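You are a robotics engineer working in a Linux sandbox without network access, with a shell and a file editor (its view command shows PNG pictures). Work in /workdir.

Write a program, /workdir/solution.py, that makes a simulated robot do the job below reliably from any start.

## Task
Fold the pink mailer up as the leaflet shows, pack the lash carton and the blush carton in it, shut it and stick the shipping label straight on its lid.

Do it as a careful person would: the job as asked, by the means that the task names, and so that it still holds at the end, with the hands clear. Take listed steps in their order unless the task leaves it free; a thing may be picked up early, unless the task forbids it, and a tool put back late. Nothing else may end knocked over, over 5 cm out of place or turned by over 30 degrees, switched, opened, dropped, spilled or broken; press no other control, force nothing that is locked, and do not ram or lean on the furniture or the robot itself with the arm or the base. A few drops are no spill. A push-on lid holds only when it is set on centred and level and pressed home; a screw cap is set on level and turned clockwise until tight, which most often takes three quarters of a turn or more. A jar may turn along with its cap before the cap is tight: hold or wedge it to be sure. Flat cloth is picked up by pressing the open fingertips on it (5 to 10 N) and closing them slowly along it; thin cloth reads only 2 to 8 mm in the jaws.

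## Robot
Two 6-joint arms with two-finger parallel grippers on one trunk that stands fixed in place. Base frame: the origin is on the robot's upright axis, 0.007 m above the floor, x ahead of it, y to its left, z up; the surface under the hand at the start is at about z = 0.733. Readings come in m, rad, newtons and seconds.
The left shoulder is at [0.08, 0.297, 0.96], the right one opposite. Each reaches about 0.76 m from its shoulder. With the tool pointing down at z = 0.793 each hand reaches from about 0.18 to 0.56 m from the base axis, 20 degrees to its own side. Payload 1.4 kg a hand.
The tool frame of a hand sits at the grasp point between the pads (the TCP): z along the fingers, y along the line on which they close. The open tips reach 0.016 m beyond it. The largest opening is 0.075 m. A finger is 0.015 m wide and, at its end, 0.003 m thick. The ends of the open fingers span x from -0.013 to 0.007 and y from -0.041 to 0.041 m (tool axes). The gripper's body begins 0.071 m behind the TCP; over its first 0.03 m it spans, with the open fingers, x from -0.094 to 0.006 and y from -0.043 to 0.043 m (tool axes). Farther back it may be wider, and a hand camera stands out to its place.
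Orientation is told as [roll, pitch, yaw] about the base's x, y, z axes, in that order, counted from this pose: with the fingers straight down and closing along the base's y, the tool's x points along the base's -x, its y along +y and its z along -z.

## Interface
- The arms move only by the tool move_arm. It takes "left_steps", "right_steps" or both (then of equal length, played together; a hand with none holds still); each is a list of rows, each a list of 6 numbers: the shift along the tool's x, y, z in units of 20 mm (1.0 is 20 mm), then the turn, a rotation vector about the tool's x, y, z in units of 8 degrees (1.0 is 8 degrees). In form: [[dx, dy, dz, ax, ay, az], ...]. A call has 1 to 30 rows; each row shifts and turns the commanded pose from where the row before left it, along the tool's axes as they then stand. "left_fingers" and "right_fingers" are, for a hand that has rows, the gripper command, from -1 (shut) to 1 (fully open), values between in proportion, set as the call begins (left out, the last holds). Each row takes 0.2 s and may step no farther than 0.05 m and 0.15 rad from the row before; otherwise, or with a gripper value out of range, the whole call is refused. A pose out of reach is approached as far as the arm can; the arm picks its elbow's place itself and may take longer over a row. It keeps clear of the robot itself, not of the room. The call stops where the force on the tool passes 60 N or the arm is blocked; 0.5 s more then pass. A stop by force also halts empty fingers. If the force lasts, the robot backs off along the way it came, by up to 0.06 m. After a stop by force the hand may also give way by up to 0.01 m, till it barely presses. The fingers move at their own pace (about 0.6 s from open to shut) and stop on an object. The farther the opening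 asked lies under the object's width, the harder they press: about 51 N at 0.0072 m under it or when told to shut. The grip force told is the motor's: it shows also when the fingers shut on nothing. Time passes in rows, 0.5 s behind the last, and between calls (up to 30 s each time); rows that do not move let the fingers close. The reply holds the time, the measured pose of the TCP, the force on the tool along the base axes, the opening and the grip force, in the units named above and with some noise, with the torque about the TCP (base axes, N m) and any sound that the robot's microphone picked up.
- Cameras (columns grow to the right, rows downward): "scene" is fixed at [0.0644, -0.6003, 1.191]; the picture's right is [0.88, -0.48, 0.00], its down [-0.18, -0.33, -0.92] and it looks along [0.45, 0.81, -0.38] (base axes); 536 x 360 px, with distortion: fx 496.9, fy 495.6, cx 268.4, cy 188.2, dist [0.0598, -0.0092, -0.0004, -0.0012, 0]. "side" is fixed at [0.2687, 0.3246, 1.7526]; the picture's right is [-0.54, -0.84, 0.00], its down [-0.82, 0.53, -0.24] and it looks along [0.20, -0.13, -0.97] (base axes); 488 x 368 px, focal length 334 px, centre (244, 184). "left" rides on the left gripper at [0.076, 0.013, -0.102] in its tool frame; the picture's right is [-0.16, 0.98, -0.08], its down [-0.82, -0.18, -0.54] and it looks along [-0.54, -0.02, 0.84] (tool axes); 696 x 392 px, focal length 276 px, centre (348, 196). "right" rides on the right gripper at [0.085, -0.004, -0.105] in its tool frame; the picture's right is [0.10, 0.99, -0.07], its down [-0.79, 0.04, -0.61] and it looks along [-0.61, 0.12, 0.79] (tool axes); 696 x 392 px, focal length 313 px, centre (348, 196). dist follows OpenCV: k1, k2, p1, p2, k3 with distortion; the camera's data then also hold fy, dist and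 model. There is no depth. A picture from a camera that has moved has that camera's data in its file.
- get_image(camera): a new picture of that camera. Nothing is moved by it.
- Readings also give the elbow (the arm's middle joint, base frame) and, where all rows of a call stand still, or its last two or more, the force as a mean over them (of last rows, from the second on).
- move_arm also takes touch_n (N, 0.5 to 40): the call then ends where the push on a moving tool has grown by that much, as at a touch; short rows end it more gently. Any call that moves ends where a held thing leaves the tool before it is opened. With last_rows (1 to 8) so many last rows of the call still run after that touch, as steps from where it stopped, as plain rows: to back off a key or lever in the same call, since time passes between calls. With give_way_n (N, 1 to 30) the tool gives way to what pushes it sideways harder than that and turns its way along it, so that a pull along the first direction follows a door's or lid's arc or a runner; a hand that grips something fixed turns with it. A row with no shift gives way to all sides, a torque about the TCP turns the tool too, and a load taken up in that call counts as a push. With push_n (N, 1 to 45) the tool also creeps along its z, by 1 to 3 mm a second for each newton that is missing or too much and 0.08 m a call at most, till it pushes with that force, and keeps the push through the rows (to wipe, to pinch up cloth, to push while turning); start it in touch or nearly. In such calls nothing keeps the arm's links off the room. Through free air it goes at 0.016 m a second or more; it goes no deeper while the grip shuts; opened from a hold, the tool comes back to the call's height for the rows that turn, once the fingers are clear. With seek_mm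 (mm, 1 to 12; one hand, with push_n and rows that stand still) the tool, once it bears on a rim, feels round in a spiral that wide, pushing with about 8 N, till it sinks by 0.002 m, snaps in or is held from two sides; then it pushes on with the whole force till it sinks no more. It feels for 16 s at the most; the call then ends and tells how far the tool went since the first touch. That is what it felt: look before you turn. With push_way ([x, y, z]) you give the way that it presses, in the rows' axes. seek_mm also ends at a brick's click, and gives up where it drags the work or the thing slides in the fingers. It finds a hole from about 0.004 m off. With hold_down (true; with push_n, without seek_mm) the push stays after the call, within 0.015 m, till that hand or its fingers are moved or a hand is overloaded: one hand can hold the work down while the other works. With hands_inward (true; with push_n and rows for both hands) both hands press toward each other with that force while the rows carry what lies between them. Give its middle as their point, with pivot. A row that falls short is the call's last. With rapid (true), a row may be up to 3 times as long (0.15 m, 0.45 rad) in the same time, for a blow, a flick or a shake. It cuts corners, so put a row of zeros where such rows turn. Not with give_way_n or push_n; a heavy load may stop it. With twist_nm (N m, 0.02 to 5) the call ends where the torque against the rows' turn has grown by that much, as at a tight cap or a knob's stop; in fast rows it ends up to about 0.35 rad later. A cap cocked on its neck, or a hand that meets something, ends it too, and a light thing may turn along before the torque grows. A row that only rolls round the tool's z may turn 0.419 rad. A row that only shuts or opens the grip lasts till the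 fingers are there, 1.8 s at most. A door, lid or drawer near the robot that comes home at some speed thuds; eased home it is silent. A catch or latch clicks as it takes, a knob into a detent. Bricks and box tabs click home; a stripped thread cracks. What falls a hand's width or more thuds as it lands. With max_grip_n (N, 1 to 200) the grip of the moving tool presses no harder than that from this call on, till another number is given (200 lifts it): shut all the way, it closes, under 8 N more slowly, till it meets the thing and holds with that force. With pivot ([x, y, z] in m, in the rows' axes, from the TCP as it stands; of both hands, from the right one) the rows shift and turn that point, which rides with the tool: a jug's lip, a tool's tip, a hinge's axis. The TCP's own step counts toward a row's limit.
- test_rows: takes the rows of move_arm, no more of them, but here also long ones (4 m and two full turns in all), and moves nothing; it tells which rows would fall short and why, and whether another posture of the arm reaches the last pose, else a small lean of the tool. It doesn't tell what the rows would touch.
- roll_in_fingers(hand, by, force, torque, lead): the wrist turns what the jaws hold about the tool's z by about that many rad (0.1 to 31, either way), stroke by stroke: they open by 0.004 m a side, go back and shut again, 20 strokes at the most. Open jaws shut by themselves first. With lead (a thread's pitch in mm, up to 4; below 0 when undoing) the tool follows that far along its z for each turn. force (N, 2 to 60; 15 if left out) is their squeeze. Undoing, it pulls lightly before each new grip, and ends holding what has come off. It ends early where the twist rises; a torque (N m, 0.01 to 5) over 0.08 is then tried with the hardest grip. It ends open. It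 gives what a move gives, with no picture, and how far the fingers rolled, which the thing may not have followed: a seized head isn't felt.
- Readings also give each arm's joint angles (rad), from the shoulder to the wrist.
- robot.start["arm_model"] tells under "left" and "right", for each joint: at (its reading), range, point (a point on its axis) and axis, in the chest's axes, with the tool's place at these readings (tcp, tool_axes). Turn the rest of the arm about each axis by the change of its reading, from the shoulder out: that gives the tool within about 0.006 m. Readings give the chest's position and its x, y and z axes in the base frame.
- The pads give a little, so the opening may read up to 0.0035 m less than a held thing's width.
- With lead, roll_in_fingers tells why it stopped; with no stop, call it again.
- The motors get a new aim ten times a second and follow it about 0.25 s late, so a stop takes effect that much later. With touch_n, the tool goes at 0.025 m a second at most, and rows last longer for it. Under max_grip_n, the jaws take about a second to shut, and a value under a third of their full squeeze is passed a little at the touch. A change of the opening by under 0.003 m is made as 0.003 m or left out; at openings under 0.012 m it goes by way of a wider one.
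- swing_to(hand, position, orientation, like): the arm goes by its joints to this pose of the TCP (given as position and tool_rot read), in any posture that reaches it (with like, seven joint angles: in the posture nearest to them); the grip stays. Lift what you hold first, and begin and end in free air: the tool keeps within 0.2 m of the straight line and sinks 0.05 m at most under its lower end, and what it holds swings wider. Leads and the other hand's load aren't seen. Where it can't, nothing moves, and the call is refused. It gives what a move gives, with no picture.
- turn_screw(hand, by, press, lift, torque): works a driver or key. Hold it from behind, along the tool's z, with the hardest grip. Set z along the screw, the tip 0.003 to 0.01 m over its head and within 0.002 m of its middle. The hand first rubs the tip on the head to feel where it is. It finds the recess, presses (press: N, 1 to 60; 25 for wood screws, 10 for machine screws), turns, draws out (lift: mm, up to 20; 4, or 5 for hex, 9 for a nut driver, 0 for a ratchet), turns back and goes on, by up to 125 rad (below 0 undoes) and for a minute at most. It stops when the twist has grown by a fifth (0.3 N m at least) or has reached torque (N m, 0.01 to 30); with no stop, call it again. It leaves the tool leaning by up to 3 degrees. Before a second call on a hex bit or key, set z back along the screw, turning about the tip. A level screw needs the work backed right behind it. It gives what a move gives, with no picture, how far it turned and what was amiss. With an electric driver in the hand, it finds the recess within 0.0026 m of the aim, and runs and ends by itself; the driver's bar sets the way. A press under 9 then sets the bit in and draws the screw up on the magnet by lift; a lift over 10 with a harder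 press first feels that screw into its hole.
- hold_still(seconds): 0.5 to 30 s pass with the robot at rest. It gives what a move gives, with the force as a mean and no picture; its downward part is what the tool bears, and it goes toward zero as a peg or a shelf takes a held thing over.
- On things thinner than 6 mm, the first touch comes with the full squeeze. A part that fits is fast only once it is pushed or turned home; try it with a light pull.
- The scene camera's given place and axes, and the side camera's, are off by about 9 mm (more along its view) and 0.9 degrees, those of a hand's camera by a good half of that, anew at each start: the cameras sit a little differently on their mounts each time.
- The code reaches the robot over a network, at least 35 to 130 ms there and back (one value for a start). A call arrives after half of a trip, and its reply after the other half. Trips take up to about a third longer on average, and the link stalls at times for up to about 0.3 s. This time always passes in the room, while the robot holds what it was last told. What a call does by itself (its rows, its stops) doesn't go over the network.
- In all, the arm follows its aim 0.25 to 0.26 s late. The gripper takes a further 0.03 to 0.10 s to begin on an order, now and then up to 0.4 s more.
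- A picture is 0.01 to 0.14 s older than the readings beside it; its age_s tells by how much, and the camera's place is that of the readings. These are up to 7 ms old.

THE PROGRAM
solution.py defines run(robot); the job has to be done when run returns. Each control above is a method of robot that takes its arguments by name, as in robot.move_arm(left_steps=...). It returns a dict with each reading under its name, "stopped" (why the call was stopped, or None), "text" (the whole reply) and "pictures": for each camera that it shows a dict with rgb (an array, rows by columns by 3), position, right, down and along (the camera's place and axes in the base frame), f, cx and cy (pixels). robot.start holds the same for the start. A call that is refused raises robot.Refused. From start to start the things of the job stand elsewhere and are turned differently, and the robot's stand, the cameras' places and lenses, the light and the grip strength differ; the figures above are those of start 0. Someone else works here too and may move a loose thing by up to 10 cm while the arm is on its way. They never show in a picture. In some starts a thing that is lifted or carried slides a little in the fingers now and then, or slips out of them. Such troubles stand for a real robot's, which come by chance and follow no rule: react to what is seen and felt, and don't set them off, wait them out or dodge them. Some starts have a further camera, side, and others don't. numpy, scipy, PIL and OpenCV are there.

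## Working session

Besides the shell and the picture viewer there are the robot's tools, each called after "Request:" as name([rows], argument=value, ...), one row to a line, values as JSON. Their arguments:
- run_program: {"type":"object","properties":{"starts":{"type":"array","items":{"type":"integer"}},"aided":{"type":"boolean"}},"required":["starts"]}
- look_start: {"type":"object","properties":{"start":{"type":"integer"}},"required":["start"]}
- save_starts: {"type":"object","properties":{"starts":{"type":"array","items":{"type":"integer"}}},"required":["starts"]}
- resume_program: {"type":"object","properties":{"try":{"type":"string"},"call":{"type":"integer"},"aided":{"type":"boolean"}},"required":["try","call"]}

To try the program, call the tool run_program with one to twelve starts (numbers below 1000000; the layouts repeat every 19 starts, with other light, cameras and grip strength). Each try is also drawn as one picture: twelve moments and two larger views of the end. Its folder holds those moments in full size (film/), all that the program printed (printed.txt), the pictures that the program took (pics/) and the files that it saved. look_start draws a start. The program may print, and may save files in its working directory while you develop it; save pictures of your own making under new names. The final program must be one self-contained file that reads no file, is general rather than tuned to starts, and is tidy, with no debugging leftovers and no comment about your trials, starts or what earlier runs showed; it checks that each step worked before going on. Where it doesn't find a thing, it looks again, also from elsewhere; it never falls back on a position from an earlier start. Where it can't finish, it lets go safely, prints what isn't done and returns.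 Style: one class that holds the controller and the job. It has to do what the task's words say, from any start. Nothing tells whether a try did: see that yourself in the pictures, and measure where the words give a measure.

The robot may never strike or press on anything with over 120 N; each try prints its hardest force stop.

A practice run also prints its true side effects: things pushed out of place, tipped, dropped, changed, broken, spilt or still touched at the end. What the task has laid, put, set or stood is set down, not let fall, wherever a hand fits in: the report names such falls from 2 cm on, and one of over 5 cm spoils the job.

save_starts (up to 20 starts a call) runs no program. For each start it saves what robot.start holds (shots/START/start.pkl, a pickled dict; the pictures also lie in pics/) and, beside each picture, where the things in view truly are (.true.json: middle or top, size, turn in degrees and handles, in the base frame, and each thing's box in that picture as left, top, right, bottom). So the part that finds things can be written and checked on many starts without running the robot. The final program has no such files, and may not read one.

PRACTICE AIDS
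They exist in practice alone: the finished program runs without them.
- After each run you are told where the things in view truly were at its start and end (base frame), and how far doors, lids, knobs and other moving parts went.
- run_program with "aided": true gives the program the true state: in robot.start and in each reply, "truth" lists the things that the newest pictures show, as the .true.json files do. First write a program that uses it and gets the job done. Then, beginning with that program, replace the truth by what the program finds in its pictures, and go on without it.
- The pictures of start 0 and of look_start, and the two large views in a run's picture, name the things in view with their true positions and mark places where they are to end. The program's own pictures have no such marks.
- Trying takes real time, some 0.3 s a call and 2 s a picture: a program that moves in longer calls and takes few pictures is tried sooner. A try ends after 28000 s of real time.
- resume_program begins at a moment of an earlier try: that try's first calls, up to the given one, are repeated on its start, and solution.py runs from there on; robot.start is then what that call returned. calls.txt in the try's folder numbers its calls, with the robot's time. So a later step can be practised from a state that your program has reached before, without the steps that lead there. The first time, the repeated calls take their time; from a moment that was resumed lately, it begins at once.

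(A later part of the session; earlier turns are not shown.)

```bash
cd /workdir && cat dev/e30.py dev/devlib.py; cat g.sh last.sh x.sh m.sh
```

```text
CORNER={1:(257,559,4),2:(385,634,-12),3:(213,540,9),6:(375,487,-11),8:(197,513,14),12:(463,549,-15),17:(404,635,-11),18:(397,494,-10)}
def fake(j):
    rng=np.random.default_rng(int(j.robot.opt.get('seed',0))); nz=O('noise',0)
    def fc(self,n):
        F=true_pose(self,n+' carton'); F[2,3]=self.table; self.look_from(left=self.pointing('left',F[:3,3],95)); self.cartons[n]=F,np.array(self.robot.T[n+' carton']['size'][:2])*1e3; return self.cartons[n]
    def mc(self,view,n,about):
        F=true_pose(self,n+' carton'); F[2,3]=about[2,3]; return F,self.cartons[n][1]
    def fm(self,views,names,widely=False):
        self.look('scene'); self.box=gauge(self)@true_box(self.robot.T)@level_pose(*rng.normal(0,1.7*nz,2),0,rng.normal(0,1.3*nz)*DEG); self.box[2,3]=self.table; A=true_angles(self.robot.T)
        if max(abs(A[k]-self.angles[k]) for k in self.loose_creases() if k not in names or k=='tuck')>40: names=self.loose_creases()
        self.angles.update({k:A[k]+rng.normal(0,3*nz) for k in names})
        for h in SIDE:
            if h+' inner' in names: self.angles[h+' top']=self.angles[h+' inner']=(A[h+' top']+A[h+' inner'])/2
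        return 0.
    M=MailerJob; M.find_carton=fc; M.measure_carton=mc; M.fit_mailer=fm; M.find_label=lambda s:s.look_from(right=s.pointing('right',s.label[:3,3],80))
    j.colours={}
    if j.corner is None:
        j.label=true_pose(j,'shipping label'); j.middle=np.clip(j.box[1,3],-100,100); x,y,a=CORNER.get(int(j.robot.opt.get('n',9)),(200,680,0)); j.corner=level_pose(x,y,j.table,a*DEG)
        for n in CARTONS: F=true_pose(j,n+' carton'); F[2,3]=j.table; j.cartons[n]=F,np.array(j.robot.T[n+' carton']['size'][:2])*1e3
        j.plan_places()
TAGS='cal placed walls rside lside packed wing1 tuck shut label'.split()
def experiment(j,tag):
    if j.robot.rep: fake(j); tag=tag or 'cal'
    todo=list(zip(TAGS,j.stages().items()))[:9 if j.robot.rep else 10]
    for t,(name,f) in todo[TAGS.index(tag)+1 if tag else 0:][:int(j.robot.opt.get('k',K))]:
        if not j.attempt(name,f): return dprint('FAILED',t)
        if 'pink mailer' in j.robot.T: gauge(j)
        keep(j,t)
    dprint('DONE',t)
LOWB=[]

# ======================= development only =======================
import pickle, time, os, sys, traceback
np.set_printoptions(precision=1,suppress=True,linewidth=220)
_f=None; _p=print
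def dprint(*a,**k):
    global _f
    if not os.path.basename(os.getcwd())[:3].isdigit(): return _p(*a,**k)
    if _f is None: _f=open('out.txt','w')
    _p(*a,**k,file=_f,flush=True)
class Rec:
    def __init__(s,robot):
        s.rep=None; s.opt={}; s.r=robot; s.start=robot.start; s.Refused=robot.Refused; s.log=[('start',{},robot.start,None)]; s.job=None; s.n=0; s.T={}; s.upd(robot.start)
    def upd(s,r):
        s.fresh={t['name']:t for t in r.get('truth') or []}; s.T.update(s.fresh)
    def __getattr__(s,name):
        def f(**k):
            r=getattr(s.r,name)(**k); s.n+=1; s.upd(r); q=dict(r); q['n']=s.n
            if q.get('pictures') and not s.rep: q['pictures']={c:{**p,'rgb':cv2.imencode('.png',p['rgb'])[1]} for c,p in q['pictures'].items()}
            s.log.append((name,k,q,pickle.dumps({a:getattr(s.job,a,None) for a in('aim','goal','box','angles')}) if s.job else None))
            e=[l for l in r['text'].split('\n') if l and not l.startswith(('left_','right_','chest','time','taken','stops so')) and 'joints allow' not in l]
            if e and name!='test_rows': dprint('   !',s.n,r.get('time'),e)
            return r
        return f
    def save(s): pickle.dump(s.log,open('log.pkl','wb'))
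TRUE_NAME={k:'pink mailer '+{'front':'front wall','back':'back wall','tuck':'tuck flap'}.get(k,k).replace('outer','outer wall').replace('inner','inner wall').replace('top','wall top').replace('wing','lid wing') for k in PANELS if k!='floor'}
def true_angles(T): return {k:T[n]['now'] for k,n in TRUE_NAME.items() if n in T}
BENT={}
def bent(j,h,g):
    a=np.linalg.norm(to_rotvec(g[:3,:3]))/DEG
    if a>2: BENT[h[0]]=max(BENT.get(h[0],0),round(a))
def snap(j,*a,**k):
    if j.robot.rep: j.robot.rep.snap(*a,**k)
def short(n): return ''.join(w[0] for w in n.split()[2:])
def true_box(T):
    m=T['pink mailer']; y=m['yaw']*DEG
    for n in('outer wall',):
        a,b=T.get('pink mailer right '+n),T.get('pink mailer left '+n)
        if a and b and 'pivot' in a: d=np.array(a['pivot'])-b['pivot']; y=np.arctan2(d[1],d[0])
    return level_pose(*(np.array(m['centre'])*1e3-[0,0,1.35]),y)
def status(j,tag='',*hands):
    R=j.robot; s=f'[{R.n} {j.reading["time"]}] {tag}'
    for h in hands: s+=f' {h[0]}{(j.box[:3,:3].T@(j.tip(h)-j.goal[h][0])[:3,3]).round()+0} F{(j.box[:3,:3].T@j.force(h)).round()} w{j.opening(h):.1f}'
    if 'pink mailer' in R.fresh and j.box is not None:
        d=invert(j.box)@getattr(j,'gauge',BASE)@true_box(R.fresh); s+=f' box{d[:3,3].round()} {yaw_of(d)/DEG:.0f}'+(f' tilt{R.fresh["pink mailer"]["tilt"]}' if R.fresh["pink mailer"]["tilt"] else '')
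    s+=' '+' '.join(f"{short(n)}={t['now']:.0f}" for n,t in sorted(R.fresh.items()) if 'now' in t and abs(t['now'])>2.5)
    if BENT: s+=f' BENT{BENT}'; BENT.clear()
    if R.rep: s+=' | '+' '.join(f'{k}:{f:.0f}'.replace(' ','_') for k,f in R.rep.touch.items() if f>.3); R.rep.touch={}
    dprint(s.replace('.  ',' ').replace('. ',' ').replace('.]',']').replace('  ',' '))
def keep(j,tag):
    d={k:v for k,v in j.__dict__.items() if k not in('robot',)}; d['reading']={k:v for k,v in d['reading'].items() if k!='pictures'}
    if j.robot.rep: return j.robot.opt.get('nokeep') or pickle.dump((j.robot.rep.state(),d),open(f'/workdir/st/{tag}.pkl','wb'))
    pickle.dump((j.robot.n,tag,d),open(f'state_{j.robot.n}_{tag}.pkl','wb')); dprint('== state',j.robot.n,tag)
def make_job(robot):
    """fresh job, or the kept state that matches a resumed moment"""
    import glob
    R=Rec(robot)
    if robot.start.get('time',1)==0: j=MailerJob(R); R.job=j; return j,None
    st=robot.start; late=st['text'].startswith('taken')
    if late: st=robot.hold_still(seconds=.5)
    for f in sorted(glob.glob('/workdir/runs/*/state_*.pkl'),reverse=True):
        n,tag,d=pickle.load(open(f,'rb')); r=d['reading']
        if f.split('/')[-2].split('_')[1]==os.getcwd().split('_')[-1] and abs(r['time']-st['time'])<.25+3*late and all(np.abs(np.array(r[k])-st[k]).max()<.003 for k in('left_position','right_position')):
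            j=MailerJob.__new__(MailerJob); j.__dict__.update(d); upgrade(j); j.robot=R; j.reading=st; R.job=j; R.n=n; dprint('resumed',f); return j,tag
    raise Exception('no state '+str({k:v for k,v in st.items() if k in ('time','left_position','right_position')}))
def rpy(r,p,y): return Rotation.from_euler('xyz',[r,p,y],degrees=True).as_matrix()@DOWN
def run(robot):
    j,tag=make_job(robot)
    try: experiment(j,tag)
    except Exception: dprint(' <'.join(f'{f.name}:{f.lineno}' for f in traceback.extract_tb(sys.exc_info()[2])[:0:-1]),repr(sys.exc_info()[1])[:150])
    finally: j.robot.save()
def replay(run):
    """job (from the run's or its parent's kept state) and its views"""
    import glob
    L=pickle.load(open(run+'/log.pkl','rb')); fs=sorted(glob.glob(run+'/state_*.pkl'),key=lambda f:int(f.split('state_')[1].split('_')[0]))
    first=open(run+'/out.txt').readline()
    if first.startswith('resumed'): fs=[first.split()[1]]
    j=MailerJob.__new__(MailerJob); j.__dict__.update(pickle.load(open(fs[0],'rb'))[2]); V=[]; T={}
    for name,k,r,st in L:
        if 'left_position' in r: j.reading=r
        if st: j.__dict__.update(pickle.loads(st))
        fresh={t['name']:t for t in r.get('truth') or []}; T={**T,**fresh}
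        if name=='get_image':
            c=k['camera']; v=dict(r['pictures'][c],name=c,n=r['n'],T=T,fresh=fresh,reading=j.reading,box=j.box,angles=getattr(j,'angles',None)); v['rgb']=cv2.imdecode(v['rgb'],1)
            if c in SIDE: v.update(joints=j.read_joints(c),eye=j.tool(c)@j.mount[c])
            else: v['eye']=j.fixed_eye[c]
            V.append(v)
    return j,V,L
def dirn(lean,az): return np.array([np.sin(lean*DEG)*np.cos(az*DEG),np.sin(lean*DEG)*np.sin(az*DEG),-np.cos(lean*DEG)])
def upgrade(j):
    if not hasattr(j,'load'): j.load={h:SLACK for h in SIDE}; j.goal={h:(g[0],SLACK) for h,g in j.goal.items()}
def contacts(j):
    import mujoco
    r=j.robot.rep; f=np.zeros(6); o=[]
    for i in range(r.d.ncon):
        mujoco.mj_contactForce(r.m,r.d,i,f); a,b=sorted(r.gn[x] for x in r.d.contact.geom[i])
        if f[0]>.2 and (a[1]!='.' or 1): o.append(f'{a}/{b}{carry(invert(j.box),r.d.contact.pos[i]*1e3).round()}{j.box[:3,:3].T@r.d.contact.frame[i].reshape(3,3).T@f[:3]}')
    dprint('      ',*o)
OPT={}
def O(k,v): return OPT.get(k,v)
def moments(j):
    r=j.robot.rep; d=r.d; m=r.m
    dprint({k:(round(d.qfrc_passive[m.jnt_dofadr[r.j[i]]],2),round(d.qpos[r.q[i]]/DEG),round(r.peak[i]/DEG)) for i,k in enumerate(r.names) if k in('back','lid','front','left wing')})
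    for i,h in enumerate(SIDE): dprint(h,j.read_joints(h)/DEG,np.round(d.actuator_force[8*i:8*i+6]*10),j.trim[h]/DEG)
def gauge(j):
    if not hasattr(j,'gauge'): j.gauge=j.box@invert(true_box(j.robot.T))
    return j.gauge
def seen(j,doubt,names):
    R=j.robot; nm=lambda k:''.join(w[0] for w in k.split())
    if 'pink mailer' not in R.T: return dprint(f'[{R.n} {j.reading["time"]}] seen {100*doubt:.0f}% {j.box[:2,3].round()} {yaw_of(j.box)/DEG+90:.0f}',*[f'{nm(k)}={j.angles[k]:.0f}' for k in names])
    A=true_angles(R.T); gauge(j); R.fresh=R.T
    status(j,f'seen {100*doubt:.0f}% '+' '.join(f'{nm(k)}{j.angles[k]-A.get(k,0):+.0f}' for k in names if abs(j.angles[k]-A.get(k,0))>3.5))
def troubled(j):
    dprint('TROUBLE',' <'.join(f'{f.name}:{f.lineno}' for f in traceback.extract_tb(sys.exc_info()[2])[:0:-1] if f.name not in('require','send','move')),str(sys.exc_info()[1])[:150])
    j.robot.fails=j.robot.__dict__.get('fails',0)+1
    if j.robot.fails>=O('fails',5): raise Exception('too many')
def true_pose(j,n):
    t=j.robot.T[n]; return gauge(j)@level_pose(*np.array(t['centre'])*1e3,t['yaw']*DEG)
def cartons(j,rel=True):
    if 'pink mailer' not in j.robot.T: return
    for n in('lash carton','blush carton','shipping label'):
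        F=(invert(gauge(j)@true_box(j.robot.T)) if rel else BASE)@true_pose(j,n); dprint('   ',n.split()[0],F[:3,3].round(),round(yaw_of(F)/DEG),j.robot.T[n]['tilt'],end='')
    dprint()
#!/bin/bash
sed -E "s, \\| .*,," | grep -E "^##|seen|TROUBLE|FAILED|DONE|Error|took|lash |blush |slip|on lid|==${1:+|$1}" | grep -v "^$" | sed -E 's/ F\[[^]]*\]//g; s/ \| .*//; s/ [rl](be|fe|iw|ow|wt)=(8[6-9]|9[0-4])//g' | tr -s ' ' | cut -c1-${W:-170} | sed -z 's/\n== state/ ==/g'
#!/bin/bash
cd /workdir; n=$(ls runs | tail -1 | cut -d_ -f1); for d in runs/${n}_*; do echo "## $d"; cat $d/out.txt; done; date
#!/bin/bash
# x.sh run from to : log lines between two call numbers
awk -v a=$2 -v b=$3 '/^\[/{n=substr($1,2)+0} n>=a&&n<=b' /workdir/runs/$1/out.txt | grep -vE "\] seen|\[.stops so far: .*. *\]$" | sed -E "s/ F\[[^]]*\]//g; s/^\[([0-9]+) [0-9.]+\]/\1/; s/ (${H:-lbe|lfe|llw|l})=-?[0-9]+//g; s/\[ /[/g" | tr -s ' ' | cut -c1-${W:-150}
#!/bin/bash
cd /workdir; ./build.sh dev/e30.py && python3 rep.py "$@" | sed 's/[LR].tip>floor:[12].//; s/box. *-*0 -*0 -*0. -*0//' | cut -c1-400
```

```bash
cd /workdir && H='lbe|lfe|llw|rlw|l' ./x.sh 096_start200 115 215 | head -70; sed -n 1,177p rep.py | cut -c1-220 | tail -75
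```

```text
== state 115 walls
118 grip l[-1 -2 -5] w2.0 box[-1 -1 0] 1 bw=89 fw=60
120 hold l[0 -7 -7] w2.0 box[3 -7 0] -1 bw=88 fw=92
126 at r[3 1 -2] w0.0 box[-2 1 0] 0 bw=88 fw=92 rbe=-43 BENT{'r': 6}
127 90 r[-9 5 7] w0.0 box[-2 1 0] 0 bw=85 fw=91 rbe=104
128 140 r[-2 13 10] w0.0 box[-2 1 0] 0 bw=81 fw=91 rbe=165
129 off r[0 -1 -1] w0.0 box[-2 1 0] 0 bw=82 fw=91 rbe=85
136 at r[2 0 -2] w0.0 box[-1 1 0] -0 bw=82 fw=91 rbe=85
137 90 r[-7 -10 0] w0.0 box[-1 1 0] -0 bw=82 fw=91 rbe=85 rfe=100
138 140 r[8 -3 0] w0.0 box[-1 -0 0] -0 bw=82 fw=92 rbe=85 rfe=154
139 off r[2 -2 -6] w0.0 box[-1 -0 0] -0 bw=82 fw=92 rbe=85 rfe=81
146 astride r[0 -2 -2] w34.0 box[-2 -1 0] -0 bw=82 fw=92 rbe=85 rfe=81
148 pulled r[-10 1 6] w5.3 box[-2 -1 1] -0 tilt1 bw=92 fw=92 rbe=90 rfe=81
150 by r[-1 -2 1] w66.3 box[-2 -1 0] -0 bw=90 fw=91 rbe=85 rfe=81
152 lifted l[-2 -3 -6] w2.7 box[-3 -3 38] -2 tilt8 bw=87 fw=40 rbe=85 rfe=80 BENT{'l': 4}
153 at r[0 -3 0] w66.3 box[-3 -3 38] -2 tilt8 bw=87 fw=40 rbe=85 rfe=80
155 pinch r[-7 0 -1] w2.4 l[-1 -5 -6] w2.2 box[-1 0 1] -1 bw=87 fw=90 rbe=85 rfe=82 riw=6 row=25 rwt=7 BENT{'l': 4}
156 up r[-1 4 0] w2.0 l[1 -4 -6] w2.0 box[-2 2 4] 0 tilt2 bw=86 fw=92 rbe=90 rfe=90 row=90 rwt=3
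158 off r[0 0 -3] w30.1 l[0 -5 -7] w2.0 box[-1 1 0] -1 bw=86 fw=91 rbe=85 rfe=87 row=44
164 under r[1 1 -1] w0.0 box[-1 1 0] 0 bw=86 fw=91 rbe=85 rfe=87 row=43
165 up r[-5 0 0] w0.0 box[-1 1 0] 0 bw=85 fw=91 rbe=90 rfe=90 riw=3 row=90 rwt=5
166 open r[-11 1 2] w63.6 box[-1 1 0] 0 bw=85 fw=91 rbe=90 rfe=90 riw=9 row=90 rwt=14
167 55 r[-2 -1 -2] w63.6 box[-1 1 0] 0 bw=85 fw=91 rbe=90 rfe=90 riw=14 row=90 rwt=41
168 105 r[3 -1 -2] w57.6 box[-1 1 0] 0 bw=85 fw=91 rbe=89 rfe=89 riw=23 row=85 rwt=89
169 48 r[3 -4 -12] w47.8 box[-1 1 0] 0 bw=86 fw=91 rbe=90 rfe=90 riw=46 row=90 rwt=98
170 38 r[0 -11 -13] w37.7 box[-1 1 0] 0 bw=86 fw=91 rbe=90 rfe=90 riw=59 row=90 rwt=98
171 29 r[-3 -12 -4] w29.8 box[-1 1 0] 0 bw=86 fw=91 rbe=90 rfe=90 riw=63 row=90 rwt=98
172 soft 16 r[-12 -13 -11] w26.9 box[-2 3 2] 2 tilt2 bw=86 fw=91 rbe=89 rfe=90 riw=67 row=89 rwt=95
173 soft 30 r[-11 -12 -13] w24.3 box[-3 3 2] 2 tilt2 bw=86 fw=91 rbe=89 rfe=90 riw=76 row=89 rwt=89
174 soft 200 r[-9 -14 -12] w19.7 box[-3 3 2] 1 tilt1 bw=86 fw=91 rbe=90 rfe=90 riw=91 row=90 rwt=77
175 soft 200 r[-7 -12 -15] w18.0 box[-3 3 3] 2 tilt1 bw=86 fw=91 rbe=90 rfe=90 riw=96 row=90 rwt=75
176 pressed 14 r[-11 -12 3] w17.9 box[-2 2 0] 1 bw=86 fw=90 rbe=89 rfe=90 riw=97 row=89 rwt=75
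177 pressed 22 r[-10 -12 -2] w18.4 box[-2 2 0] 1 bw=86 fw=89 rbe=89 rfe=90 riw=97 row=89 rwt=75
178 pressed 30 r[-11 -12 -7] w18.0 box[-2 2 0] 1 bw=86 fw=89 rbe=89 rfe=90 riw=97 row=89 rwt=75
TROUBLE build_side:1689 the inner wall did not lock
201 grip l[-1 -1 -2] w2.2 box[1 -0 0] 0 bw=86 fw=67 rfe=80 riw=56 rwt=54
203 hold l[-1 -2 -3] w2.2 box[1 -1 0] 0 bw=86 fw=90 rfe=87 riw=56 rwt=54
209 astride r[-3 -20 30] w33.7 box[-2 1 0] -0 bw=86 fw=90 rbe=104 rfe=96 riw=68 row=54 rwt=51
211 pulled r[-13 -7 46] w0.0 box[-2 1 0] -0 bw=86 fw=91 rbe=100 rfe=92 riw=66 row=52 rwt=54
213 under r[0 -3 -3] w0.0 box[-2 -0 0] -0 bw=86 fw=91 rbe=82 rfe=87 riw=55 row=45 rwt=52
214 up r[-13 -4 3] w0.0 box[-2 -0 0] -0 bw=86 fw=91 rbe=82 rfe=87 riw=55 row=45 rwt=52
215 open r[-11 -3 -4] w63.6 box[-2 -0 0] -0 bw=86 fw=90 rbe=82 rfe=87 riw=55 row=45 rwt=52
            q=d.qpos[s.q]; s.peak=np.maximum(s.peak,q); s.relax+=(q>s.peak-.1)*(q>1)*(1-s.relax)*.02/4
            if q[1]>139.5*D and s.relax[1]>.8 and s.peak[1]<160*D: s.peak[1]=165*D; s.neg=s.neg+np.array([-.7*('back ear' in k) for k in s.names])
            s.neg=np.maximum(np.minimum(s.neg,(q+13*D)*.6),np.minimum(0,(q-16*D)*.6)); pk=np.maximum(s.peak,13*D-s.neg/.6); s.rest=(s.peak-13*D)*(.47+.09*s.relax)+s.neg; m.dof_frictionloss[m.jnt_dofadr[s.j]]=.13*s.My; m.
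            for h in S.SIDE:
                a1,a2=s.names.index(h+' top'),s.names.index(h+' inner'); H=h[0].upper()
                if q[a1]+q[a2]>165*D and min(q[:2])>78*D and 5+max([0]+[v for k_,v in s.touch.items() if k_.startswith((H+'.fin',H+'.tip',H+'.sli')) and k_.endswith((h+' inner',h+' top'))])>13: s.relax[a1]=s.relax[a2]=9
            if all(s.relax[s.names.index(h+' top')]>2 for h in S.SIDE): s.relax[:2]=9
            lk=s.relax>2; m.qpos_spring[s.q[lk]]=90*D; m.jnt_stiffness[s.j[lk]]=3; s.relax[lk]=9; m.jnt_stiffness[s.j[:2][lk[:2]]]=10
            mujoco.mj_step(m,d,10)
            if k%5==4 or k==0:
                pads={}
                for i in range(d.ncon):
                    a1,b1=sorted(s.gn[x] for x in d.contact.geom[i])
                    if a1[1]=='.':
                        mujoco.mj_contactForce(m,d,i,f); key=a1+'>'+b1; h='left' if a1[0]=='L' else 'right'
                        if a1[2:]=='pad' and b1 in S.PANELS and f[0]>1: pads.setdefault((h,b1),set()).add(max(d.contact.geom[i]))
                        if not(b1 in S.PANELS and d.eq_active[m.equality(f'{h}>{b1}').id]): s.touch[key]=max(s.touch.get(key,0),f[0])
                for h in S.SIDE:
                    for p in S.PANELS:
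                        e=m.equality(f'{h}>{p}').id
                        if s.grip[h]>.01: d.eq_active[e]=0
                        elif len(pads.get((h,p),()))==2 and not d.eq_active[e] and d.actuator_force[8*(h=='right')+6]<-24 and d.qpos[s.qa[h]+6]<.0016:
                            G=S.invert(s.frame(h))@s.frame(p); m.eq_data[e,:10]=np.r_[0,0,0,G[:3,3]/1e3,np.roll(S.Rotation.from_matrix(G[:3,:3]).as_quat(),1)]; d.eq_active[e]=1
    def frame(s,name): b=s.d.body(name); return S.pose(b.xpos*1e3,b.xmat.reshape(3,3))
    def reply(s,text=''):
        d=s.d; r=dict(stopped=None,text=text,time=round(d.time,1),pictures={})
        for i,h in enumerate(S.SIDE):
            q=d.qpos[s.qa[h]:][:8].copy(); q[:6]+=(d.ctrl[8*i:8*i+6]-q[:6])*S.GIVE/(1+S.GIVE); F=S.arm_frames(h,q[:6]); r[h+'_position']=F[6][:3,3]/1e3; r[h+'_tool_rot']=S.Rotation.from_matrix(F[6][:3,:3]@S.DOWN).as_eule
            J=np.c_[S.joint_torques(F,F[6][:3,3],np.eye(3))/1e3,[f[:3,a] for f,a in zip(F,S.AXES)]]; w=-np.linalg.lstsq(J,d.actuator_force[8*i:8*i+6],rcond=1e-2)[0]
            r[h+'_wrist_force']=w[:3]; r[h+'_torque']=w[3:]; r[h+'_gripper_width']=max(0,q[6]+q[7]); r[h+'_finger_force']=-d.actuator_force[8*i+6]
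        def thing(n,F,p=(0,0,0)): return dict(name=n,centre=S.carry(F,p)/1e3,yaw=S.yaw_of(F)/D,tilt=round(np.arccos(min(1,F[2,2]))/D),size=s.T[n]['size'])
        r['truth']=[thing('pink mailer',s.frame('floor'),(0,0,1.35))]+[thing(n,s.frame(n)) for n in('lash carton','blush carton','label feeder')]+[s.T['shipping label']]+[dict(name=S.TRUE_NAME[k],now=a/D) for k,a in zip(
        return r
    def move_arm(s,max_grip_n=None,**k):
        hs=[h for h in S.SIDE if h+'_steps' in k]
        for h in hs:
            if h+'_fingers' in k: s.grip[h]=(k[h+'_fingers']+1)*37.5
            if max_grip_n: i=8*(h=='right')+6; s.m.actuator_forcerange[i:i+2,0]=-min(25,max_grip_n); s.m.dof_damping[s.m.jnt_dofadr[s.m.actuator_trnid[i:i+2,0]]]=min(300,20*max_grip_n)
        for rows in zip(*[k[h+'_steps'] for h in hs]):
            for h,row in zip(hs,rows): s.aim[h]=s.aim[h]@S.nudge(np.array(row)*([20]*3+[8*D]*3))
            to={h:S.arm_joints(h,s.aim[h])[0] for h in hs}
            for h in hs:
                if S.body_gap(S.arm_frames(h,to[h]))<0: s.touch[h+' GUARD']=99
            for h in hs:
                t=s.T['shipping label']; g=S.block_gap(S.arm_balls(S.arm_frames(h,s.d.qpos[s.qa[h]:][:6])),S.level_pose(*np.array(t['centre'])*1e3,t['yaw']*D)@S.pose((0,28,-37)),(61,71,38))
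                if h=='right': B=S.arm_balls(S.arm_frames(h,s.d.qpos[s.qa[h]:][:6])); F=s.frame('floor'); B[:,:3]=S.carry(S.invert(S.level_pose(*F[:2,3],s.z*1e3,S.yaw_of(F))),B[:,:3]); S.LOWB+=list(B[B[:,2]-B[:,3]<90])
                if g<15: s.touch['FEED']=max(s.touch.get('FEED',0),15-g)
            g=S.ball_gap(*[S.arm_balls(S.arm_frames(h,to.get(h,s.cmd[h]))) for h in S.SIDE])
            if g<12: s.touch['GHOST']=max(s.touch.get('GHOST',0),12-g)
            s.play(.2,to)
        s.play(.5); return s.reply(s.sound())
    def sound(s):
        a=dict(zip(s.names,s.d.qpos[s.q]/D)); now={h for h in S.SIDE if a[h+' top']>79 and a[h+' top']+a[h+' inner']>176}; new=now-getattr(s,'home',now); s.home=now
        return 'heard: click, click' if new else ''
    def hold_still(s,seconds): s.play(seconds); return s.reply()
    def get_image(s,camera): return dict(text="",truth=s.reply()["truth"],pictures={camera:s.start['pictures'][camera]})
    def snap(s,which='bl',zoom=1,at=(0,20,60),tag=''):
        P=[(S.carry(s.frame(int(s.m.geom(n).bodyid[0])),V),colour(n)) for n,V in s.verts if 'upper' not in n]; F=s.frame('floor')
        for w in which.split():
            im=views(P,S.level_pose(*F[:3,3],S.yaw_of(F)),w,zoom,at); cv2.putText(im,f'{s.d.time:.0f}s {w} {tag}',(4,16),0,.5,(0,0,0)); s.film.append(im)
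def sheet(F,name,cols=3):
    F=F+[F[0]*0]*(-len(F)%cols if len(F)>cols else 0); cv2.imwrite(name,np.vstack([np.hstack(F[i:i+cols]) for i in range(0,len(F),cols)]))
def trial(tag=None,**o):
    rep=Rep(**o); R=S.Rec(rep); j=S.MailerJob(R); R.job=j; R.rep=rep; R.opt=S.OPT=o
    if tag: b,d=pickle.load(open(f'/workdir/st/{tag}.pkl','rb')); rep.load(b); j.__dict__.update(d); R.upd(rep.reply())
    else: j.box=S.true_box(R.T); j.table=j.box[2,3]; j.gauge=np.eye(4); tag='cal'
    if o.get('err'):
        for h in S.SIDE: j.errors[h][9:12]=rep.rng.normal(0,o['err'],3)
    try: S.experiment(j,tag)
    except Exception: print(' <'.join(f'{f.name}:{f.lineno}' for f in traceback.extract_tb(sys.exc_info()[2])[:0:-1]),repr(sys.exc_info()[1]))
    return rep,j
if __name__=='__main__':
    o={a.split('=')[0]:float(a.split('=')[1]) for a in sys.argv[1:] if '=' in a}; t=time.time()
    rep,j=trial(*[a for a in sys.argv[1:] if '=' not in a],**o); print('took %.0f s'%(time.time()-t))
    if rep.film: sheet(rep.film,'/workdir/v/rep.png')
```

```bash
cd /workdir && cat > mk.py <<'E'
# mk.py run call : make a kept state for any call of a run
import sys,pickle,glob,numpy as np
run='runs/'+sys.argv[1]; n=int(sys.argv[2])
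L=pickle.load(open(run+'/log.pkl','rb'))
fs=[f for f in sorted(glob.glob(run+'/state_*.pkl'),key=lambda f:int(f.split('state_')[1].split('_')[0])) if int(f.split('state_')[1].split('_')[0])<n]
first=open(run+'/out.txt').readline()
_,tag,d=pickle.load(open(fs[-1] if fs else first.split()[1],'rb'))
for name,k,r,st in L:
    if r.get('n',0)<=n and st:
        d.update({a:b for a,b in pickle.loads(st).items() if b is not None}); has='load' in pickle.loads(st)
        if 'left_position' in r: d['reading']={k:v for k,v in r.items() if k!='pictures'}
if not has: d['load']={h:(g[1]*[[0,0,1],[1,1,0]] if g[1][0,2]<-12 else g[1]) for h,g in d['goal'].items()}
pickle.dump((n,sys.argv[3] if len(sys.argv)>3 else tag,d),open(f'{run}/state_{n}_mid.pkl','wb')); print(d['reading']['time'],d['load'])
E
python3 - <<'E'
import re
p='/workdir/dev/devlib.py'; s=open(p).read()
s=s.replace("for a in('aim','goal','box','angles')}","for a in('aim','goal','box','angles','trim','load','held','rolled','cartons','label','way_back','adrift')}")
s=s.replace("def upgrade(j):\n","def upgrade(j):\n    j.__dict__.setdefault('adrift',set()); j.__dict__.setdefault('held',j.box)\n")
open(p,'w').write(s)
E
python3 mk.py 096_start200 171; python3 mk.py 096_start200 168
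cat > dev/x.py <<'E'
def experiment(j,tag):
    self=j; hand='right'
    def astride(z,gap,press=0,y=-12,pitch=0.55,lean=0): return self.near(hand, (-100 + gap / 2, y, z), (lean, pitch, -1), push=(0, 0, -press), at=(-95, -25, 63) if press > 10 else None)
    def st(t):
        R=j.box[:3,:3].T@j.tip(hand)[:3,:3]; status(j,f'{t} z{j.place_of(hand)[2]:.0f} roll{-np.arcsin(R[2,1]*np.sign(R[0,1]))/DEG:.0f}',hand)
    self.note(self.robot.hold_still(seconds=.5)); st('start')
    self.move(fingers={hand:0},squeeze=30,**{hand:[astride(17,24,-1,-2,.66,0)]*4}); st('sq30')
    for lean in(.06,.12,.18):
        self.move(**{hand:[astride(17,self.opening(hand)-3,-1,-2,.66,lean)]*2}); st(lean)
    self.move(fingers={hand:0},squeeze=200,**{hand:[astride(17,14,-1,-2,.66,.18)]*4}); st('sq200')
    self.move(**{hand:[astride(17,10,-1,-2,.66,.26)]*3}); st(.26)
    self.move(**{hand:[astride(17,10,0,-2,.66,0)]*3}); st(0)
    for press in (14, 22, 30):
        self.move(fingers={hand: 0}, squeeze=7, **{hand: [astride(12, 10, press, 2, 0.7)] * 3}); st(f"pressed {press}")
        if any("click" in sound for sound in self.heard): break
E
./build.sh dev/x.py
```

```text
249.8 {'left': array([[  0.        ,   0.        , -12.5       ],
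       [235.70907073, 106.25      ,   0.        ]]), 'right': array([[ 0.,  0., -1.],
       [ 0.,  0.,  0.]])}
247.1 {'left': array([[  0.        ,   0.        , -12.5       ],
       [235.70907073, 106.25      ,   0.        ]]), 'right': array([[-0.0280058 , -1.03489731, -3.86370331],
       [ 0.        ,  0.        ,  0.        ]])}
```

Request:
resume_program(try="096_start200", call=171, aided=true)

```text
start 200: the program ran to its end; ended at 265 s after 11 calls; force stops 0; side effects: order box front is still touched; order box right side is still touched; order box right inner is still touched; picture: runs/098_start200/film.png
truly, at the start (base frame, m): pink mailer middle [0.301, 0.164, 0.749], turned -108.0 degrees; lash carton middle [0.575, 0.371, 0.756], turned 18.0 degrees; pink mailer inside top [0.305, 0.163, 0.751], turned -108.0 degrees; blush carton middle [0.356, 0.461, 0.757], turned -146.0 degrees; shipping label middle [0.512, -0.244, 0.823], turned -78.0 degrees; pink mailer right wall top middle [0.25, 0.007, 0.749], turned to 0.0 degrees (shut 90.0, open 0.0); pink mailer right outer wall middle [0.26, 0.04, 0.749], turned to -0.0 degrees (shut 90.0, open 0.0); pink mailer right inner wall middle [0.239, -0.025, 0.749], turned to 0.0 degrees (shut 90.0, open 0.0); pink mailer left inner wall middle [0.363, 0.353, 0.749], turned to 0.0 degrees (shut 90.0, open 0.0); pink mailer right back ear middle [0.346, 0.023, 0.749], turned to 0.0 degrees (shut 90.0, open 0.0); pink mailer left wall top middle [0.352, 0.321, 0.749], turned to 0.0 degrees (shut 90.0, open 0.0); pink mailer left outer wall middle [0.341, 0.288, 0.749], turned to -0.0 degrees (shut 90.0, open 0.0); pink mailer left front ear middle [0.256, 0.305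, 0.749], turned to -0.0 degrees (shut 90.0, open 0.0); pink mailer right front ear middle [0.181, 0.077, 0.749], turned to -0.0 degrees (shut 90.0, open 0.0); pink mailer right lid wing middle [0.433, 0.005, 0.749], turned to 0.0 degrees (shut 90.0, open 0.0); pink mailer back wall middle [0.385, 0.137, 0.749], turned to -0.0 degrees (shut 90.0, open 0.0)
truly, at the end (base frame, m): pink mailer middle [0.421, 0.154, 0.749], turned -92.0 degrees; lash carton middle [0.564, 0.475, 0.756], turned 20.0 degrees; pink mailer inside top [0.425, 0.153, 0.751], turned -92.0 degrees; blush carton middle [0.356, 0.461, 0.757], turned -146.0 degrees; shipping label middle [0.512, -0.244, 0.823], turned -78.0 degrees; pink mailer right front ear middle [0.387, 0.059, 0.78], turned to 89.5 degrees (shut 90.0, open 0.0); pink mailer right outer wall middle [0.418, 0.055, 0.781], turned to 89.7 degrees (shut 90.0, open 0.0); pink mailer right inner wall middle [0.419, 0.062, 0.782], turned to 100.0 degrees (shut 90.0, open 0.0); pink mailer right wall top middle [0.419, 0.058, 0.813], turned to 80.3 degrees (shut 90.0, open 0.0); pink mailer front wall middle [0.364, 0.155, 0.781], turned to 88.9 degrees (shut 90.0, open 0.0); pink mailer right back ear middle [0.452, 0.058, 0.781], turned to 89.5 degrees (shut 90.0, open 0.0); pink mailer left front ear middle [0.375, 0.274, 0.78], turned to 16.7 degrees (shut 90.0, open 0.0); pink mailer left outer wall middle [0.425, 0.284, 0.75], turned to 0.6 degrees (shut 90.0, open 0.0); pink mailer back wall middle [0.48, 0.152, 0.781], turned to 86.9 degrees (shut 90.0, open 0.0); pink mailer left wall top middle [0.426, 0.318, 0.75], turned to 0.8 degrees (shut 90.0, open 0.0); pink mailer left back ear middle [0.499, 0.265, 0.779], turned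 to -39.8 degrees (shut 90.0, open 0.0)
truly, parts that move: pink mailer right wall top turns from 90 (shut) to 0 (open) degrees: 0 at the start, 0 to 98.4 on the way, 80.3 at the end; pink mailer right outer wall turns from 90 (shut) to 0 (open) degrees: -0 at the start, -0 to 90.4 on the way, 89.7 at the end; pink mailer right inner wall turns from 90 (shut) to 0 (open) degrees: 0 at the start, -0.1 to 109.3 on the way, 100 at the end; pink mailer left inner wall turns from 90 (shut) to 0 (open) degrees: 0 at the start, 0 to 3.1 on the way, 1 at the end; pink mailer right back ear turns from 90 (shut) to 0 (open) degrees: 0 at the start, -43.1 to 165.1 on the way, 89.5 at the end; pink mailer left wall top turns from 90 (shut) to 0 (open) degrees: 0 at the start, 0 to 6.2 on the way, 0.8 at the end; pink mailer left outer wall turns from 90 (shut) to 0 (open) degrees: -0 at the start, -11.9 to 1.1 on the way, 0.6 at the end; pink mailer left front ear turns from 90 (shut) to 0 (open) degrees: -0 at the start, -0 to 40.9 on the way, 16.7 at the end
```

```bash
cd /workdir && ./last.sh | sed -E 's/ (lbe|lfe|llw|rlw|l)=-?[0-9]+//g' | cut -c1-170
```

```text
## runs/098_start200
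resumed /workdir/runs/096_start200/state_171_mid.pkl
[172 250.9] start z12 roll1 r[ -3 -12 -5] F[-1 1 1] w29.4 box[-1 1 0] 0 bw=86 fw=91 rbe=90 rfe=90 riw=63 row=90 rwt=98
[173 252.3] sq30 z12 roll1 r[ -4 -12 -5] F[ 1 -0 2] w25.3 box[-1 1 1] 1 bw=86 fw=91 rbe=90 rfe=90 riw=76 row=90 rwt=87
[174 253.8] 0.06 z12 roll4 r[ -1 -12 -5] F[ 4 -3 2] w19.7 box[-1 1 1] 1 bw=86 fw=91 rbe=89 rfe=90 riw=89 row=89 rwt=80
[175 255.3] 0.12 z13 roll7 r[ -2 -12 -4] F[-3 1 1] w15.0 box[-2 1 0] 1 bw=86 fw=90 rbe=90 rfe=90 riw=102 row=90 rwt=72
[176 256.8] 0.18 z13 roll9 r[ -4 -13 -4] F[-7 1 3] w14.6 box[-1 1 1] 0 tilt1 bw=86 fw=91 rbe=90 rfe=90 riw=106 row=90 rwt=69
[177 258.2] sq200 z13 roll8 r[ -2 -13 -4] F[-8 1 2] w14.3 box[-1 2 1] 0 tilt1 bw=86 fw=91 rbe=90 rfe=90 riw=106 row=90 rwt=70
[178 259.4] 0.26 z13 roll11 r[ -5 -15 -4] F[-12 2 2] w16.2 box[0 2 3] -0 tilt2 bw=86 fw=91 rbe=89 rfe=90 riw=106 row=90 rwt=68
[179 260.9] 0 z14 roll1 r[ -1 -10 -3] F[ 0 -0 -1] w8.7 box[-1 2 1] 0 bw=86 fw=90 rbe=90 rfe=90 riw=109 row=90 rwt=71
[180 262.5] pressed 14 z15 roll2 r[ -5 -15 3] F[ 1 -3 18] w9.2 box[-1 2 0] 0 bw=86 fw=90 rbe=90 rfe=90 riw=107 row=90 rwt=73
[181 263.9] pressed 22 z14 roll1 r[ -5 -16 2] F[ 1 -2 27] w9.4 box[-1 2 0] 0 bw=86 fw=90 rbe=90 rfe=90 riw=104 row=90 rwt=76
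   ! 182 265.3 ['heard: click, click']
[182 265.3] pressed 30 z9 roll2 r[ -5 -17 -3] F[-3 -0 30] w9.4 box[-1 2 0] 0 bw=87 fw=89 rbe=90 rfe=90 riw=100 row=90 rwt=80
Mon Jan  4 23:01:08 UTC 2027
```

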